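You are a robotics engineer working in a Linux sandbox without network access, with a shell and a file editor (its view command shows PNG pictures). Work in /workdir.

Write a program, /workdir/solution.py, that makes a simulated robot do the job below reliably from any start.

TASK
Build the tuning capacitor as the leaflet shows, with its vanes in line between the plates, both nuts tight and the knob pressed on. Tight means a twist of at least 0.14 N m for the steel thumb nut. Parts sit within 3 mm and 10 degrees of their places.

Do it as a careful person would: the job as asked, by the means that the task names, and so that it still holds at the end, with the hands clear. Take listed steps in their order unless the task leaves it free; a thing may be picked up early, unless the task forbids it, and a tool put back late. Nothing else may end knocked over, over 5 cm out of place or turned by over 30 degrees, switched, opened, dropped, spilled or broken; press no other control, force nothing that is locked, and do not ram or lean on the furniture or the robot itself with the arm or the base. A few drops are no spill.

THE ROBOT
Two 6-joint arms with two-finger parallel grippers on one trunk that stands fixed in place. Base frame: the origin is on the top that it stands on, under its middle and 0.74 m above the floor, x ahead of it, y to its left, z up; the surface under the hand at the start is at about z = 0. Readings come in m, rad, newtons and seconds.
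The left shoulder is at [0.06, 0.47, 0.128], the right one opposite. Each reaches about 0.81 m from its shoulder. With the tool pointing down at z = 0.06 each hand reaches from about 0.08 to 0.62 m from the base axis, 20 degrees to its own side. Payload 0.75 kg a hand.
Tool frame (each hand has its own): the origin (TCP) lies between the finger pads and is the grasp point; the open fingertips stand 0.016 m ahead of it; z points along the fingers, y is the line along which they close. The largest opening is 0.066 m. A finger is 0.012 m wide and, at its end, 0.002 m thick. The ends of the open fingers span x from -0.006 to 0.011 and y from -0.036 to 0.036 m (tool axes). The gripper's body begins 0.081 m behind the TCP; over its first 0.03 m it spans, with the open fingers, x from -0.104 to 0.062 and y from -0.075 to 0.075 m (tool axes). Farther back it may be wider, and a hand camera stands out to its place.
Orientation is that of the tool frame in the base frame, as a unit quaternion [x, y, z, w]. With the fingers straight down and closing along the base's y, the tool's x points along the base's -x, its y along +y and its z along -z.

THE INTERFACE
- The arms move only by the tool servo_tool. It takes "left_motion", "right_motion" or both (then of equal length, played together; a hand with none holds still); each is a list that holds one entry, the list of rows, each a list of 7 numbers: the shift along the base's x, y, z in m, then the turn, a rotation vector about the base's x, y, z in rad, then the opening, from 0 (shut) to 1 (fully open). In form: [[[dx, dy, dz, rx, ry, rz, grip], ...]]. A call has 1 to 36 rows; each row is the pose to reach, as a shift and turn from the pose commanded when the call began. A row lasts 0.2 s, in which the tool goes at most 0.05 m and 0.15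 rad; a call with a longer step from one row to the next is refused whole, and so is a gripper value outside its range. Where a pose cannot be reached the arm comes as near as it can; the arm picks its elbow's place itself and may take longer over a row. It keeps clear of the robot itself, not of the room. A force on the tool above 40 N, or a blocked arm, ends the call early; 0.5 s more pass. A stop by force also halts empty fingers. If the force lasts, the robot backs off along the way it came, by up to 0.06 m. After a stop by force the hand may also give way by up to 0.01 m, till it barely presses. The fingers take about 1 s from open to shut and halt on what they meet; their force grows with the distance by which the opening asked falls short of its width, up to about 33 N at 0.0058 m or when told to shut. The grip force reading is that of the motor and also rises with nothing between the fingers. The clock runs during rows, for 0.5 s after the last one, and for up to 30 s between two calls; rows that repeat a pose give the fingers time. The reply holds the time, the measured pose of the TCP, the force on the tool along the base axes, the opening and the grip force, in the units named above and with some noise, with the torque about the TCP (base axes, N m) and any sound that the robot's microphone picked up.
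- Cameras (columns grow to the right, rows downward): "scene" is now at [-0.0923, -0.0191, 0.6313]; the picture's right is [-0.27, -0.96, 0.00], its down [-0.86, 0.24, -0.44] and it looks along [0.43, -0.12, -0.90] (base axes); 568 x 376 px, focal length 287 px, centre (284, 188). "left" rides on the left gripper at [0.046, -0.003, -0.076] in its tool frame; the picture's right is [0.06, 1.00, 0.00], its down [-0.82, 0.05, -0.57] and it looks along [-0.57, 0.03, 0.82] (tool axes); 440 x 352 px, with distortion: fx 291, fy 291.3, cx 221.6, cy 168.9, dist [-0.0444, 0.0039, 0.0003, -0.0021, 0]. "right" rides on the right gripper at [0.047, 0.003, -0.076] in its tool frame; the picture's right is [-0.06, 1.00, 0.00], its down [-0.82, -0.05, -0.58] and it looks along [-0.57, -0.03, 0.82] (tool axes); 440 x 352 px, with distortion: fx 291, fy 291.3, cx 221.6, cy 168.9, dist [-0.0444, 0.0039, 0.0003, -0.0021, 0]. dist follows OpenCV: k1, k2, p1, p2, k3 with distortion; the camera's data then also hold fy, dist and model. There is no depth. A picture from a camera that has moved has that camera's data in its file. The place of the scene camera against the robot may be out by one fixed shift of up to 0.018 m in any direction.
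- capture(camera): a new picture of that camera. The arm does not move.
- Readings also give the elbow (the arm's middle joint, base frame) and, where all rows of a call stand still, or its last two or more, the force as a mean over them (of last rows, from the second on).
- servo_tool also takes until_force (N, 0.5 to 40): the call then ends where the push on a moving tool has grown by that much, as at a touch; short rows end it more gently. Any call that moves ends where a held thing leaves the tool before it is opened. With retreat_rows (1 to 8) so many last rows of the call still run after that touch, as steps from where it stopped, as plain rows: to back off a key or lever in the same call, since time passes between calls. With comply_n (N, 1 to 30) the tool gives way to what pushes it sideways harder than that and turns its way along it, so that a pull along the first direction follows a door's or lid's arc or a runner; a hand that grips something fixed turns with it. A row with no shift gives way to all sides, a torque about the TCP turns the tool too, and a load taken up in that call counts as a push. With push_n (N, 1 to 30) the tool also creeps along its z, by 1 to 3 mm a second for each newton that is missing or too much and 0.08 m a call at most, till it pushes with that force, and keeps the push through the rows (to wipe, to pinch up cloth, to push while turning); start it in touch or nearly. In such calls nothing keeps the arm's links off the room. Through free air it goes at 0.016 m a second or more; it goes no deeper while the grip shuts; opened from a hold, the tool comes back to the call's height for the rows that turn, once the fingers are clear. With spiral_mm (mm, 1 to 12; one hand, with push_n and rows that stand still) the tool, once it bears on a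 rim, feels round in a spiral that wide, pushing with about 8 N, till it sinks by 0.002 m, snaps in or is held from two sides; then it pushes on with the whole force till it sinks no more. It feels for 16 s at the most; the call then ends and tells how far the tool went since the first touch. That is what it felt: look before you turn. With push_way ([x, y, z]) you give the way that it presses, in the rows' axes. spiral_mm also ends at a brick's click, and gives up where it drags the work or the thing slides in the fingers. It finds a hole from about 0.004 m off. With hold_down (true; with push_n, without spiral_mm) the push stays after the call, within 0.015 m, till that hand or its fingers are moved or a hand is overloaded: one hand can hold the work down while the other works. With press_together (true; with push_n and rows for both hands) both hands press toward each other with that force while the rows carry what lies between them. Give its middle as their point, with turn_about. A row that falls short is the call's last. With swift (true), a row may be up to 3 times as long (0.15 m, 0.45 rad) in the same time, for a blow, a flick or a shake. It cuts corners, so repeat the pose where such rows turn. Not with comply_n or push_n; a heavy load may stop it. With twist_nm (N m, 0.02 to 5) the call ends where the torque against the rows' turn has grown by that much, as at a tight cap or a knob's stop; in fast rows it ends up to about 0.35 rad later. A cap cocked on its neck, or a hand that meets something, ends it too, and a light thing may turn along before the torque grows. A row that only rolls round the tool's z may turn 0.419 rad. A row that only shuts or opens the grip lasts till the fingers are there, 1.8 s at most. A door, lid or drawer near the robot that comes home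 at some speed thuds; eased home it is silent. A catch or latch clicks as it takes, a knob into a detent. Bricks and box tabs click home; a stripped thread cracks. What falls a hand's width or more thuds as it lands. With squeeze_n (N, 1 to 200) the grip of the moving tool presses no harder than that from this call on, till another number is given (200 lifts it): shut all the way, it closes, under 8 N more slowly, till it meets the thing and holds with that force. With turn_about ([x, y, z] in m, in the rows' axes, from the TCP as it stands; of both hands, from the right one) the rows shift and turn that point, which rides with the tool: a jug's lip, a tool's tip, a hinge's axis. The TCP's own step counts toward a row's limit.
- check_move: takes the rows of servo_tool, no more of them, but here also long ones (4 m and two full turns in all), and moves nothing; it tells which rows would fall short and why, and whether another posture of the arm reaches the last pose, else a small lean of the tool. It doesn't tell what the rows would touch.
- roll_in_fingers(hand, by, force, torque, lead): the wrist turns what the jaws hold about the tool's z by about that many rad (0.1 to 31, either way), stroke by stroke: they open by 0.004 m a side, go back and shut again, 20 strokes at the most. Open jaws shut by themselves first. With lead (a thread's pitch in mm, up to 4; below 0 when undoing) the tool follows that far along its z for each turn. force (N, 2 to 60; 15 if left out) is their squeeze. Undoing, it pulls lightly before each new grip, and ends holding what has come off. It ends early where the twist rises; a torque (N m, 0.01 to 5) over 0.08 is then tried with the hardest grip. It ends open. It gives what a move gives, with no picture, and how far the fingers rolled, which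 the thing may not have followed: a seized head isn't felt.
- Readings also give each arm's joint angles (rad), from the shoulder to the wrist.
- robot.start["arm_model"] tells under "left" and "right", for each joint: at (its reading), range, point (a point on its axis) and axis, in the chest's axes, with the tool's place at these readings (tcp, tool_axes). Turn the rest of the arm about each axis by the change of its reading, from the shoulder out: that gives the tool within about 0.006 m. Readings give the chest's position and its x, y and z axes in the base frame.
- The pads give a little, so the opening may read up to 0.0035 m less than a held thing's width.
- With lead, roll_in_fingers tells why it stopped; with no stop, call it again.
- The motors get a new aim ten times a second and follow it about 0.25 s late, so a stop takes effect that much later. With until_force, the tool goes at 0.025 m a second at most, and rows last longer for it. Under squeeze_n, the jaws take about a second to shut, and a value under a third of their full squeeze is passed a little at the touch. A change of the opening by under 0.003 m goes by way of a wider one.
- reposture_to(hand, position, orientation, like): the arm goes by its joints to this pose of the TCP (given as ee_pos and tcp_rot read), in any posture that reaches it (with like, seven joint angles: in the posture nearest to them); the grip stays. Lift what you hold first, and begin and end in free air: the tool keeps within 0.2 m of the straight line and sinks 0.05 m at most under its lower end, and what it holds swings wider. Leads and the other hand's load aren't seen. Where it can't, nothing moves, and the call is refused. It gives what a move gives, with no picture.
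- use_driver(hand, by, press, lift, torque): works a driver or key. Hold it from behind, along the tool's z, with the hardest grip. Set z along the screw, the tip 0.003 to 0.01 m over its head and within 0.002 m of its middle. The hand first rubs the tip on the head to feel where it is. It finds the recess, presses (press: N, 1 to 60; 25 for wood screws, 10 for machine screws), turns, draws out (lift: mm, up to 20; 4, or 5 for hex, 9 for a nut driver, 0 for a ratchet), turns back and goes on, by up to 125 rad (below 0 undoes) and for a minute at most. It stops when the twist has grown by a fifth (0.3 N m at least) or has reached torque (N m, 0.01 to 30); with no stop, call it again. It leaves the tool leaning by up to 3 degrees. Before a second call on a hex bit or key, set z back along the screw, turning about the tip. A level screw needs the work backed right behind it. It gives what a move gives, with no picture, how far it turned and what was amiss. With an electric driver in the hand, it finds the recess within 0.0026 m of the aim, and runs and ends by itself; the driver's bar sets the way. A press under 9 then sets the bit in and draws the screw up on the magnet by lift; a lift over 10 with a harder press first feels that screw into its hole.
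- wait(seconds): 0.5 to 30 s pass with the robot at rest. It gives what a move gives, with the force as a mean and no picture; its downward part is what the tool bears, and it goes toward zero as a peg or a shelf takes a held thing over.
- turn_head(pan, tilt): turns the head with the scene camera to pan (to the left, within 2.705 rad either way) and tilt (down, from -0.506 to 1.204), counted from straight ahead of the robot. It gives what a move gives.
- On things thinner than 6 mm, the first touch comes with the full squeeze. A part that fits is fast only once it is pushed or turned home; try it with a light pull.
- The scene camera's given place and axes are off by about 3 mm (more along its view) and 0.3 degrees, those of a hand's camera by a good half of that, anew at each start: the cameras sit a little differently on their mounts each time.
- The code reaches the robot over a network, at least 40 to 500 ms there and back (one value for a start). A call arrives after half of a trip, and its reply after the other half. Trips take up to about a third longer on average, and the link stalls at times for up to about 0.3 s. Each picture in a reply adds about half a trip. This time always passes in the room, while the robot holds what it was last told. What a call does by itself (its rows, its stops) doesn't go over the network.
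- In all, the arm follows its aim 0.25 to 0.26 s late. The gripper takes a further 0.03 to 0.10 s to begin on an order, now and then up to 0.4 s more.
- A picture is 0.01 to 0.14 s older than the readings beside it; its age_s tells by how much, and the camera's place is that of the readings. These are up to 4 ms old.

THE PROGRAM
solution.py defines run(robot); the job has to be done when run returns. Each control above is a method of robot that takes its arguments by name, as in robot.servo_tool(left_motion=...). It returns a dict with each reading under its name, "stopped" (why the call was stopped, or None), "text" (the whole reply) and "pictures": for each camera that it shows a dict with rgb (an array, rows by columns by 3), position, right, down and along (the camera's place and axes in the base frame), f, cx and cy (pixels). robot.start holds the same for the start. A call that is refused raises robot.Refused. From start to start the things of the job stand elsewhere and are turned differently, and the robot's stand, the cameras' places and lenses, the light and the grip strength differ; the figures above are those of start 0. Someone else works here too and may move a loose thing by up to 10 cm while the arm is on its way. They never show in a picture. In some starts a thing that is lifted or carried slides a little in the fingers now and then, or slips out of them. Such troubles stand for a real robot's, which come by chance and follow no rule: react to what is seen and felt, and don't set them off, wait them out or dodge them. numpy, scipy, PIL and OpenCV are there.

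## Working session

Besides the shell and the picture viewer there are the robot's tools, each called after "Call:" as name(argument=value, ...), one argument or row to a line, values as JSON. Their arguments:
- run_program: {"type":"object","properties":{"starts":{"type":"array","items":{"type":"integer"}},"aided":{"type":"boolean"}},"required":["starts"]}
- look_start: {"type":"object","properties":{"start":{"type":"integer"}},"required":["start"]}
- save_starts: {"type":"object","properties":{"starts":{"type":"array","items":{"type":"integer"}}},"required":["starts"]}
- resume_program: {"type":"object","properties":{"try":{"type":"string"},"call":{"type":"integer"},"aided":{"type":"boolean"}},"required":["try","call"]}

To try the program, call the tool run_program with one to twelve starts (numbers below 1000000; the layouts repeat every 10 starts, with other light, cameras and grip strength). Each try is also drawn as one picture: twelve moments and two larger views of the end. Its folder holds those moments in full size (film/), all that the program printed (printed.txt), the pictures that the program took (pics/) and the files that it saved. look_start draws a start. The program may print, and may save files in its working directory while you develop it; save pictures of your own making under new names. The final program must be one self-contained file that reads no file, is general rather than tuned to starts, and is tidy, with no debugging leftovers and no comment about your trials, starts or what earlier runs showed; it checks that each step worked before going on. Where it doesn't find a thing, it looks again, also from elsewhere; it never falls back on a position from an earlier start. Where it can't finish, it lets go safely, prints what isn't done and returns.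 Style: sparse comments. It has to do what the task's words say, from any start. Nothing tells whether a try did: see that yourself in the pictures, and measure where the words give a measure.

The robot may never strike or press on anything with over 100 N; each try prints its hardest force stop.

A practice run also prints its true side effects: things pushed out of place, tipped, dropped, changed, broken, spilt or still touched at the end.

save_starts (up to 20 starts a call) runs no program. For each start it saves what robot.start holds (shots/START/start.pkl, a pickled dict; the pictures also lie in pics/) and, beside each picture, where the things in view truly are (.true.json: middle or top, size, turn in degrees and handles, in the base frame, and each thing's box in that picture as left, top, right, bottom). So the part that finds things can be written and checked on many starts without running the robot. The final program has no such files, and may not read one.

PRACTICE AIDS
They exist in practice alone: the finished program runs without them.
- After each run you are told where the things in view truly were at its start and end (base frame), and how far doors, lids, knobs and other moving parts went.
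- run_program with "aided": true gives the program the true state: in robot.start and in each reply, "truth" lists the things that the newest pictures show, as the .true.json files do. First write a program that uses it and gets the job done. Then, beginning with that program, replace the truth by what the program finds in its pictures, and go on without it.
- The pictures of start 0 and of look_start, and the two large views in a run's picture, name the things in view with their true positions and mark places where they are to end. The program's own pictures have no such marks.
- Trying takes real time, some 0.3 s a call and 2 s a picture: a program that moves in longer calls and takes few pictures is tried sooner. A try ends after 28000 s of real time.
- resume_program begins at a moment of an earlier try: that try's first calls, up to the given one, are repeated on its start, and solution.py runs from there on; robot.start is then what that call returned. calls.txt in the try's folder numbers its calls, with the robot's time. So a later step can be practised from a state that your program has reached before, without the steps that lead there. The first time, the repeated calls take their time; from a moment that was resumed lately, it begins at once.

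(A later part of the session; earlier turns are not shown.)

```bash
cd /workdir && cat src/70_build.py; cat dev/hooks.py dev/full.py dev/dry.py
```

```text
# ---------------------------------------------------------------- building

class Builder(Handler):
    """Puts each part into its seat and checks it there."""
    NUDGES = [(0, 0, 0), (0, 0, 0), (1, 0, 4), (-1, 0, -4), (0, 1, 8), (0, -1, -8),
              (1.5, 1.5, 13), (-1.5, -1.5, -13), (1.5, -1.5, 19), (-1.5, 1.5, -19)]
    STROKE = 2.5
    TIGHT = 0.2

    def holding_at(self, arm, place, z):
        """The tool's pose that has the held part at this height over its place."""
        return self.foot @ shift(z=z - place[2, 3]) @ place @ inv(arm.held.T)

    def height(self, arm, seat):
        return act(inv(self.foot) @ arm.tool() @ arm.held.T, seat.holes)[:, 2].max()

    def way_in(self, arm, seat):
        options = self.put_poses(arm, seat, arm.held.T, self.room())
        if not options:
            raise Trouble(f'the {seat.kind.name} lies askew in the fingers')
        return options[0][1:]

    def sight_posts(self, arm, seat):
        """Measures the foot from a place near the seat from which the held part hides little of it."""
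        goal = self.lifted(arm, self.holding_at(arm, self.way_in(arm, seat)[0], seat.entries[0] + 0.022))
        model, mask = self.foot_model(), arm.held.view

        def shown(tool):
            T = arm.hand @ inv(tool) @ self.foot
            E = shown_edges(model, T)
            seen = across(mask, T, E)[2]
            return min(seen.sum(), 100) + 2 * min(30, (seen & (E[:, 2] > 0.08)).sum()) - apart(tool, goal) / 0.002

        places = [goal] + [shift(x, y) @ goal for r in (0.03, 0.05) for x, y in ring(0, 0, r, 8)]
        for tool in islice((T for T in sorted(places, key=shown, reverse=True) if self.possible(arm, T)), 3):
            self.travel(arm, tool)
            if self.calibration.update(self.regard(arm), model):
                return True
        return False

    def hover(self, arm, seat):
        """Brings the held part over its rods; returns its place and the height at which to let go."""
        if not self.sight_posts(arm, seat):
            self.scene()
            if not self.sight_posts(arm, seat):
                raise Trouble('the foot is not to be seen where it stood')
        place, end = self.way_in(arm, seat)
        goal = self.holding_at(arm, place, seat.entries[0] + 0.011)
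        self.go(arm, *self.way(arm, goal), speed=0.15)
        self.calibration.update(self.regard(arm), self.foot_model())
        return place, end

    def lower(self, arm, seat, place, end):
        """Lowers the held part step by step; where it catches, it is raised and tried a little aside."""
        top, stride = seat.entries[0], 0.014 if len(seat.holes) > 1 else 0.022
        z, nudge = min(top + 0.003, self.height(arm, seat)), 0
        for _ in range(30):
            if z <= end:
                return
            x, y, yaw = self.NUDGES[nudge]
            nudged = place @ shift(x * MM, y * MM) @ spin(yaw * DEG * (seat.kind is VANE and z < top))
            if z > top:
                arm.settle(self.holding_at(arm, nudged, z), act(arm.held.T, seat.holes), 0.5 * MM, 5)
            ahead = [entry - 0.007 if z < entry + 0.005 else entry + 0.003 for entry in seat.entries if entry < z]
            target = max([end, z - stride] + ahead)
            self.go(arm, self.holding_at(arm, nudged, target), speed=0.05, contact=True)
            self.regard(arm)
            z = self.height(arm, seat)
            if z - target < (3 if arm.push > 11 else 6.2) * MM:
                z, nudge = target, 0
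                continue
            nudge += 1
            if nudge == len(self.NUDGES):
                break
            z = top + 0.003 if z > top - 0.003 else z + 0.003
            self.go(arm, self.holding_at(arm, place, z), speed=0.05, contact=True)
            self.calibration.update(self.regard(arm), self.foot_model())
        raise Trouble(f'the {seat.kind.name} does not go down')

    def grip_nut(self, arm, seat, place):
        """Opens, turns the wrist back and takes the nut squarely; returns how high it stands over its seat."""
        arm.jaws(self.opening(NUT))
        arm.held = None
        arm.roll(-self.STROKE - arm.wrist)
        found = self.find_on_rods(arm.look(), seat, place, 0.33)
        if found is None:
            raise Trouble('the nut is not to be seen on its post')
        goal = self.foot @ pointing_down(*place[:2, 3], found[2, 3] + 0.022, yaw_of(inv(self.foot) @ arm.tool() @ DOWN))
        arm.settle(goal, [(0, 0, 0.012)], 0.7 * MM, 4)
        arm.jaws(0, squeeze_n=200)
        if arm.width < NUT.width - 4.5 * MM:
            raise Trouble('the fingers missed the nut')
        return found[2, 3] - place[2, 3]

    def tighten(self, arm, friction):
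        """Turns the seated nut on in small steps; returns whether the twist, less the wrist's friction, is enough."""
        arm.bear(14)
        twists = [0.0, 0.0]
        while arm.wrist < 2.9:
            arm.roll(0.035)
            twists.append(arm.twist - friction)
            if np.mean(twists[-3:]) > self.TIGHT:
                return True
            if len(twists) > 40 or len(twists) > 12 and np.mean(twists[-8:]) < 0.03:
                return np.mean(twists[-12:]) > 0.8 * self.TIGHT
        return False

    def screw(self, arm, seat, place):
        """Runs the nut down its thread stroke by stroke, bearing on it so that the foot stays put."""
        idle = [0.06]
        for _ in range(20):
            rise, tight = self.grip_nut(arm, seat, place), False
            arm.bear(10)
            if arm.roll(self.STROKE - arm.wrist, step=0.155, twist_nm=0.08):
                idle.append(arm.twist)
            elif rise < 2.5 * MM:
                tight = self.tighten(arm, max(0.04, np.median(idle)))
            arm.bear(0)
            if tight:
                return
        raise Trouble('the nut does not come tight')

    def press(self, arm):
        """Presses the knob harder and harder till it snaps on."""
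        arm.held.origin = None
        for force in (8, 11, 14, 17, 20, 24, 28):
            arm.bear(force)
            if arm.reply.get('heard'):
                break
        arm.bear(10)
        arm.bear(0)

    def find_on_rods(self, view, seat, place, least=0.5):
        """The part's pose on its rods, in the foot's axes, as this picture shows it; or None."""
        self.calibration.update(view, self.foot_model().behind(seat.kind.model.at(place)))

        def trial(z, yaw=0.0):
            T = shift(z=z) @ place @ spin(yaw)
            model = seat.kind.model.behind(Model(RODS).solids + self.stack(), T)
            cov = spread(0.4, 1.5, 1.0, 4 if seat.kind.period else 0.1)
            return z, fit(view, model, inv(view.T) @ self.foot @ T, cov, reaches=(3, 2, 1.5))

        trials = [trial(z) for z in np.arange(0, seat.entries[0] - place[2, 3] + 0.002, 0.003)]
        if seat.kind is VANE:
            z = max(trials, key=lambda row: row[1].merit)[0]
            trials += [trial(z, yaw * DEG) for yaw in range(-42, 43, 6)]
        found = max(trials, key=lambda row: row[1].merit)[1]
        return inv(self.foot) @ view.T @ found.T if found.score > least and found.count > 15 else None

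    def inspect(self, arm, seat, place):
        """Looks for the part on its rods, from several sides if need be."""
        for view in islice(self.glances(arm, (self.foot @ place)[:2, 3], yaw_of(arm.tool() @ DOWN), 0.055), 4):
            found = self.find_on_rods(view, seat, place)
            if found is not None:
                return found
        return None

    def regrip(self, arm, seat, found):
        """Takes hold again of a part that is on its rods; returns the arm."""
        item = Item(seat.kind, self.foot @ found)
        choice = self.plan(item, seat, [arm]) or self.plan(item, seat, self.arms)
        if not choice:
            raise Trouble(f'the {seat.kind.name} hangs out of reach')
        arm, grip = choice
        over = shift(z=0.02) @ item.T @ grip
        self.travel(arm, over, grip=self.opening(seat.kind))
        arm.settle(over, [TIPS[:3, 3]], 1.0 * MM)
        self.go(arm, item.T @ grip, speed=0.06)
        arm.settle(item.T @ grip, [TIPS[:3, 3]], 0.8 * MM, 3)
        if not self.close_on(arm, item, grip):
            raise Trouble(f'the {seat.kind.name} could not be taken hold of')
        arm.held.origin = None
        return arm

    def unload(self):
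        """Gets both hands empty and clear; a loose part is put back where it was taken."""
        for arm in self.arms:
            held = arm.held
            if held and held.origin is not None and arm.width > held.kind.width - 6 * MM:
                try:
                    self.go(arm, self.lifted(arm, arm.tool()), speed=0.08)
                    self.regard(arm)
                    self.set_down(arm, held.origin @ inv(held.T))
                except Trouble as trouble:
                    print(trouble)
            if arm.held or arm.tool()[2, 3] < self.CEILING:
                self.let_go(arm, max(arm.width, held.kind.width if held else 0) + 8 * MM)

    def install(self, seat):
        """Takes a part to its seat, and after a mishap goes on with what is found; returns the arm."""
        arm, place, found = self.arms[1], seat.T, None
        for _ in range(6):
            done, on_rods = False, found is not None
            try:
                if on_rods:
                    arm, end = self.regrip(arm, seat, found), max(seat.stop, place[2, 3] + MM)
                else:
                    arm = self.pick(seat)
                    place, end = self.hover(arm, seat)
                on_rods = True
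                self.lower(arm, seat, place, end)
                if seat.kind is NUT:
                    self.screw(arm, seat, place)
                if seat.kind is KNOB:
                    self.press(arm)
                self.let_go(arm, seat.kind.width + 8 * MM)
                done = True
            except Trouble as trouble:
                print(trouble)
                arm = next((other for other in self.arms if other.held), arm)
                lost = arm.tool()[:2, 3]
                self.unload()
            self.calibration.P = self.calibration.loosened(*((1, 0.7) if seat.stop else (0.15, 0.1)))
            found = self.inspect(arm, seat, place) if on_rods else None
            if found is None and not done:
                self.survey()
                self.seek(seat.kind, lost)
            elif found is None or found[2, 3] < place[2, 3] + 2.5 * MM and (done or not seat.stop):
                self.built.append(Item(seat.kind, place))
                return arm
        raise Stuck(f'the {seat.kind.name} does not stay in its place')

    def vane_angle(self, view):
        """How far the vanes are turned out from between the plates, or None if the picture does not show it."""
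        axle = shift(BUSH[0] * MM, BUSH[1] * MM)
        discs = [item.solids()[0] for item in self.built if item.kind is VANE]
        model = Model([(s, shift(z=T[2, 3])) for s, T in discs])
        rest = [(s, T) for s, T in self.stack() if s is not discs[0][0]]
        fits = [fit(view, model.behind(rest, T), inv(view.T) @ self.foot @ T, spread(0.5, 0.5, 0.2, 3), reaches=(3, 2, 1.5))
                for T in (axle @ spin(angle * DEG) for angle in range(-44, 45, 4))]
        found = max(fits, key=lambda found: found.merit)
        return yaw_of(inv(self.foot) @ view.T @ found.T) if found.score > 0.65 and found.count > 15 else None

    def look_at_vanes(self, arm, knob):
        for view in self.glances(arm, (self.foot @ knob.T)[:2, 3], yaw_of(self.foot), 0.06):
            self.calibration.update(view, self.foot_model())
            angle = self.vane_angle(view)
            if angle is not None:
                return angle
        raise Stuck('the vanes are not to be seen between the plates')

    def line_up(self, arm, knob):
        """Turns the vanes by the knob till they lie between the plates."""
        for tolerance in (3, 4, 6):
            angle = self.look_at_vanes(arm, knob)
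            if abs(angle) < tolerance * DEG:
                return
            arm = self.regrip(arm, knob, knob.T)
            for _ in range(4):
                arm.roll(angle, step=0.1)
                angle = self.vane_angle(self.regard(arm)) or 0.0
                if abs(angle) < DEG:
                    break
            self.let_go(arm, KNOB.width + 8 * MM)
        if abs(self.look_at_vanes(arm, knob)) > 8 * DEG:
            raise Stuck('the vanes do not stay in line')

    def build(self):
        self.prepare()
        while self.todo:
            seat = self.todo[0]
            arm = self.install(seat)
            self.todo.pop(0)
        self.line_up(arm, seat)

    def withdraw(self):
        self.unload()
        for arm in self.arms:
            self.park(arm)


def run(robot):
    builder = Builder(robot)
    try:
        builder.build()
        print('The capacitor is built.')
    except (Trouble, Stuck, robot.Refused) as trouble:
        missing = ', '.join(seat.kind.name for seat in builder.todo) or 'lining up the vanes'
        print(f'Stopped because {trouble}. Not done: {missing}.')
    try:
        builder.withdraw()
    except (Trouble, robot.Refused) as trouble:
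        print(f'The hands are not parked because {trouble}.')
import pickle, time, sys, traceback
DEV = dict(views=[], moves=[], T0=time.time(), calls=0, t=0, marks=[])
np.set_printoptions(precision=2, suppress=True, linewidth=200)
def say(*a): print('[%d %ds]' % (DEV['calls'], DEV['t']), *a)
def _wrap_robot(robot):
    class W:
        Refused = robot.Refused
        start = robot.start
        def __getattr__(self, name):
            f = getattr(robot, name)
            def g(**kw):
                DEV['calls'] += 1
                r = f(**kw)
                DEV['t'] = r.get('t', DEV.get('t'))
                if name not in ('capture', 'check_move'): DEV.setdefault('raw', []).append(dict(call=DEV['calls'], name=name, kw=kw, tag=DEV.get('tag'), r={k: v for k, v in r.items() if k not in ('pictures', 'text', 'truth')}))
                extra = [l for l in r['text'].split('\n') if any(w in l for w in ('sound', 'heard', 'click', 'thud', 'crack'))]
                if r.get('stopped') or extra: say('!!', name, r.get('stopped'), extra)
                if name == 'check_move' and ('short' in r['text'] or not DEV.get('cm')): DEV['cm'] = 1; say('check', r['text'][:110])
                if name == 'roll_in_fingers' or 'push_n' in kw: say(name, [l for l in r['text'].split('\n') if not l.startswith(('left_', 'right_', 'chest', 'head', 't:'))])
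                if name == 'capture' and kw['camera'] == 'scene': _keep(View(r['pictures']['scene']), None)
                return r
            return g
    return W()
def _keep(v, arm):
    v.rec = dict(png=cv2.imencode('.png', v.rgb)[1], f=v.f, c=v.c, dist=v.dist, T=v.T, call=DEV['calls'], tag=DEV.get('tag'), fits=[], side='scene', hand=None, id=len(DEV['views']))
    if arm: v.rec.update(q=v.q, side=arm.side, width=v.width, hand=arm.hand, balance=arm.balance)
    DEV['views'].append(v.rec)
def _hook(cls, name):
    def deco(g):
        f = getattr(cls, name)
        setattr(cls, name, lambda self, *a, **k: g(f, self, *a, **k))
    return deco
def _mark(view, label, model, T, score):
    if hasattr(view, 'rec'):
        E = shown_edges(model, T); uv, _, ok = across(view, T, E)
        view.rec['fits'].append(dict(label=label, T=T, score=score, uv=np.float32(uv[ok])))
@_hook(Arm, 'look')
def _(f, self):
    v = f(self); _keep(v, self); DEV['view'] = v
    return v
@_hook(Arm, 'follow')
def _(f, self, path, *a, **kw):
    q0, aim0 = self.q, self.aim
    r = f(self, path, *a, **kw)
    F = np.array(self.reply[self.side + '_wrist_force'])
    if len(path):
        miss = gap(self.tool(path[-1]), self.tool())
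        DEV['moves'].append(dict(side=self.side, q0=q0, aim0=aim0, path=np.array(path), q=self.q, aim=self.aim, miss=miss, F=F, call=DEV['calls'], tag=DEV.get('tag'), kw=kw))
        if kw.get('contact') or np.abs(miss[:3]).max() > .005: say('   move z %.1f miss' % (self.tool()[2, 3] * 1e3), miss * 1e3, 'F', F)
    else: say('   jaws %.1f' % (self.width * 1e3), 'force', self.reply[self.side + '_gripper_force'])
    return r
@_hook(Arm, 'settle')
def _(f, self, goal, points, *a, **k):
    n = DEV['calls']; f(self, goal, points, *a, **k)
    say('   settle n=%d miss %.2f dz %.1f' % (DEV['calls'] - n, self.miss(goal, points) * 1e3, (self.tool()[2, 3] - goal[2, 3]) * 1e3))
_search = search
def search(*a, **k):
    DEV['found'] = _search(*a, **k); return DEV['found']
@_hook(Calibration, 'update')
def _(f, self, view, model, *a, **k):
    before = inv(view.arm.camera(view.q)) @ self.foot
    r = f(self, view, model, *a, **k); F = DEV['found']; _mark(view, 'foot', model, F.T, F.score)
    say('  cal v%d' % view.rec['id'], r, '%.2f n%d cost %.1f' % (F.score, F.count, F.cost), 'top moved', (act(inv(before) @ F.T, [0.011, 0, .115]) - [0.011, 0, .115]) * 1e3)
    return r
@_hook(Handler, 'refine')
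def _(f, self, view, item, *a):
    T0 = item.T; r = f(self, view, item, *a); F = DEV['found']; _mark(view, item.kind.name, item.kind.standing, F.T, F.score)
    say('  refine v%d' % view.rec['id'], '%.2f n%d' % (F.score, F.count), item.T[:3, 3] * 1e3, 'by', log6(inv(T0) @ item.T) * 1e3)
    return r
@_hook(Handler, 'approach')
def _(f, self, arm, item, grip):
    r, view = f(self, arm, item, grip)
    if r: _mark(view, r.kind.name, r.kind.standing, inv(view.T) @ r.T, r.score)
    say('  approach v%d' % view.rec['id'], arm.side, item.T[:3, 3] * 1e3, r and (r.kind.name, round(r.score, 2), r.T[:3, 3] * 1e3, round(yaw_of(r.T) / DEG)))
    return r, view
@_hook(Handler, 'regard')
def _(f, self, arm, *a, **k):
    T0 = arm.held.T; view = f(self, arm, *a, **k); h = arm.held
    if h:
        free = view.free; view.free = np.ones_like(free); _mark(view, 'held', h.kind.model, arm.hand @ h.T, h.score); view.free = free
        say('  held v%d %.2f w%.1f' % (view.rec['id'], h.score, arm.width * 1e3), 'at', h.T[:3, 3] * 1e3, 'by', gap(T0, h.T) * 1e3, 'in foot', (inv(self.foot) @ arm.tool() @ h.T)[:3, 3] * 1e3)
    return view
@_hook(Bench, 'survey')
def _(f, self, *a, **k):
    f(self, *a, **k); say('survey', *['%s(%d,%d,%.2f)' % (i.kind.name, *i.T[:2, 3] * 1e3, i.score) for i in self.items])
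_fit = fit
def fit(*a, **k):
    r = _fit(*a, **k); DEV.setdefault('fits', []).append((r, a[1])); del DEV['fits'][:-60]; return r
@_hook(Builder, 'find_on_rods')
def _(f, self, v, seat, place, *a, **k):
    DEV['fits'] = []; r = f(self, v, seat, place, *a, **k)
    F, model = max([x for x in DEV['fits'] if x[1].solids[0][0] is seat.kind.model.solids[0][0]], key=lambda x: x[0].score * x[0].count / (x[0].count + 10) - 0.002 * x[0].cost)
    _mark(v, 'held', model, F.T, F.score)
    say('  INSPECT v%d %.2f n%d' % (v.rec['id'], F.score, F.count), None if r is None else log6(inv(place) @ r) * 1e3)
    return r
@_hook(Builder, 'hover')
def _(f, self, arm, seat):
    r = f(self, arm, seat); say('  hover', arm.side, 'end %.1f' % (r[1] * 1e3), 'yaw', round(yaw_of(arm.tool() @ DOWN) / DEG), 'q', arm.q); return r
@_hook(Handler, 'relay')
def _(f, self, arm, item, grip, seat):
    say('  RELAY', arm.side, item.kind.name, 'lean', round(lean_of(grip) / DEG)); f(self, arm, item, grip, seat); say('  relayed to', self.items[-1].T[:3, 3] * 1e3)
@_hook(Arm, 'roll')
def _(f, self, angle, *a, **k):
    r = f(self, angle, *a, **k); say('   roll %.2f -> q6 %.3f aim %.3f' % (angle, self.q[5], self.aim[5]), 'M', np.array(self.reply[self.side + '_torque']), 'F', np.array(self.reply[self.side + '_wrist_force']), 'w %.1f' % (self.width * 1e3), self.tool()[:3, 3] * 1e3); return r
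_KINDS = {k.name: k for k in Bench.KINDS + list(LYING.values())}
def checkpoint(h, **extra):
    it = lambda i: i and (i.kind.name, i.T, i.cov, i.score, getattr(i, 'origin', None))
    arms = [dict({k: v for k, v in a.__dict__.items() if k not in ('robot', 'reply', 'held', 'chain')}, chain=a.chain.__dict__, held=it(a.held)) for a in h.arms]
    st = dict(arms=arms, foot=h.foot, P=h.calibration.P, board=h.board, items=[it(i) for i in h.items], built=[it(i) for i in h.built], fixtures=[T for _, T in h.fixtures], todo=len(h.todo), plan=dict(png=cv2.imencode('.png', h.plan_view.rgb)[1], f=h.plan_view.f, c=h.plan_view.c, dist=h.plan_view.dist), planT=h.plan_view.T, extra=extra)
    DEV.setdefault('states', {})[DEV['calls']] = pickle.dumps(st); say('CHECKPOINT', DEV['calls'])
def restore(robot, blob):
    st = pickle.loads(blob); h = Builder.__new__(Builder); h.robot = robot; h.arms = []
    def it(r):
        if not r: return None
        i = Item(_KINDS[r[0]], r[1], r[2], r[3]); i.origin = r[4]; return i
    for d in st['arms']:
        a = Arm.__new__(Arm); a.__dict__.update(d); a.robot = robot; a.chain = Chain.__new__(Chain); a.chain.__dict__.update(d['chain']); a.held = it(d['held']); h.arms.append(a)
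    h.calibration = Calibration(h.arms, st['foot']); h.calibration.P = st['P']; h.board = st['board']
    h.items = [it(r) for r in st['items']]; h.built = [it(r) for r in st['built']]; h.fixtures = [(HOLDER, T) for T in st['fixtures']]; h.todo = seats()[20 - st['todo']:]
    d, T = st['plan'], st['planT']
    h.plan_view = View(dict(rgb=cv2.imdecode(d['png'], 1), f=d['f'][0], fy=d['f'][1], cx=d['c'][0] + .5, cy=d['c'][1] + .5, dist=d['dist'], right=T[:3, 0], down=T[:3, 1], along=T[:3, 2], position=T[:3, 3]))
    for a in h.arms: a.read(robot.start) if a.side + '_joint angles' in robot.start else None
    return h, st['extra']
@_hook(Builder, 'install')
def _(f, self, seat):
    DEV['tag'] = seat.kind.name; say('STEP', 20 - len(self.todo), seat.kind.name); checkpoint(self); f(self, seat); dump()
@_hook(Builder, 'screw')
def _(f, self, arm, seat, place):
    checkpoint(self, side=self.arms.index(arm), place=place); return f(self, arm, seat, place)
def dump(**extra):
    DEV.update(extra)
    pickle.dump({k: v for k, v in DEV.items() if k not in ('view', 'found', 'fits')}, open('log.pkl', 'wb'))
def run(robot):
    robot = _wrap_robot(robot)
    try:
        h = Builder(robot); h.prepare(); h.build()
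    except Exception: traceback.print_exc(file=sys.stdout)
    finally: dump(); print('real', time.time() - DEV['T0'], 'cpu', time.process_time()); print('-' * 1500)
# planning-only dry run: ideal arms, vision answers from truth
exec(open('/workdir/dev/tools.py').read())
import json,time
N=int(sys.argv[1]); st=pickle.load(open('shots/%d/start.pkl'%N,'rb'))
things=json.load(open('shots/%d/pics/000_scene.true.json'%N))['things']
class R:
    start=st
    class Refused(Exception): pass
    def capture(s,camera): return st
    def turn_head(s,**k): pass
TIME=[0]
def follow(self,path,grip=None,rest=0,contact=False,**o):
    if grip is not None: self.width=grip
    self.push=5
    if len(path): self.q=self.aim=path[-1]
    TIME[0]+=0.2*(len(path)+rest+1)+0.9
    return True
Arm.follow=follow; Arm.can=lambda s,p:True
def jaws(self,w,**o):
    self.width=w if w else CUR[0].width-1.5e-3; TIME[0]+=2
Arm.jaws=jaws
def look(self):
    v=View(st['pictures'][self.side]); v.arm,v.width,v.q=self,self.width,self.q; v.T=self.camera(); v.img[:]=100; TIME[0]+=.6
    for hull in Fingers(self.width).hulls(): v.hide(act(self.hand,hull),3)
    return v
Arm.look=look
_s,_f=search,fit
h=Builder(R()); CUR=[None]
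h.calibration=Calibration(h.arms,shift(.191,-.064,.009)); h.board=shift(.219,-.064)
v=View(st['pictures']['scene']); v.T=h.foot@inv(search(v,FOOT.standing,inv(v.T)@h.foot,spread(12,10,.15,.7),14).T); h.plan_view=v
search=lambda view,model,prior,cov,*a,**k: Fit(prior,cov,.9,60,0)
fit=search
Calibration.update=lambda *a,**k:True
K={'square shaft':SHAFT,'fixed plate':PLATE,'brass sleeve':SLEEVE,'copper vane':VANE}
C=spread(1,1,1,1); L=[]
for t in things:
    k=K.get(t['name'])
    if not k: continue
    x,y,z=t['centre']; z0=t['foot_top_z'][0]; yaw=t['yaw']*DEG+np.pi/2
    if k is SLEEVE and t['tilt']>45: k=LYING[SLEEVE]; z0=.009*(z>.012)
    off={PLATE:-.0065,VANE:-.018}.get(k,0)
    L.append(Item(k,shift(x,y,z0)@spin(yaw)@shift(off),C,1))
while sum(i.kind.upright is SLEEVE for i in L)<8: L.append(Item(SLEEVE,shift(.14+.03*(len(L)%4),.046,.009),C,1))
L+=[Item(END_PLATE,shift(.332,-.064,.019),C,1),Item(NUT,shift(.095,.006,.009),C,1),Item(NUT,shift(.095,-.054,.009),C,1),Item(KNOB,shift(.095,-.119,.009),C,1)]
h.items=L
_ap=Handler.approach
def ap(self,arm,item,grip):
    Bench.sighted=lambda s,v,k,c,r:[item]
    return _ap(self,arm,item,grip)
Handler.approach=ap
_g=Handler.grasp
def g(self,arm,item,grip):
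    T=item.T@grip; print('   grasp',arm.side,item.kind.name,item.T[:3,3]*1e3,'lean',round(lean_of(T)/DEG),'q',arm.joints(T)); return _g(self,arm,item,grip)
Handler.grasp=g
_sd=Handler.set_down
def sd(self,arm,tool): print('   set down',tool[:3,3]*1e3,arm.joints(tool)); _sd(self,arm,tool)
Handler.set_down=sd
_h=Builder.hover
def hv(self,arm,seat):
    r=_h(self,arm,seat); T=self.holding_at(arm,*r); print('   put end %.1f'%(r[1]*1e3),'q',arm.joints(T),'clear %.1f'%(1e3*self.room().clearance(T,seat.kind.width+.006))); return r
Builder.hover=hv
_screw=Builder.screw
Builder.screw=Builder.press=lambda *a:None
if os.environ.get('HOOKS'):
    os.chdir('/tmp')
    for a in h.arms: a.reply=st
    def roll(self,angle,*a,**k):
        self.q=self.q+[0,0,0,0,0,angle*self.chain.handed]; return np.random.rand()>.3
    Arm.roll=roll; Builder.screw=_screw
    _u=lambda self,view,model,**k: (search(view,model,inv(view.T)@self.foot,np.eye(6)),True)[1]
    Calibration.update=_u
    exec(open('/workdir/dev/hooks.py').read())
    restore(R(),(checkpoint(h),DEV['states'][0])[1])
for a in h.arms: h.park(a)
if len(sys.argv)>2: h.todo=eval(sys.argv[2])
while h.todo:
    seat=h.todo[0]; CUR[0]=seat.kind; t=time.time(); t0=TIME[0]
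    h.install(seat); print(seat.kind.name,'cpu %.1f sim %d'%(time.time()-t,TIME[0]-t0))
    if h.todo[0] is seat: h.todo.pop(0)
```

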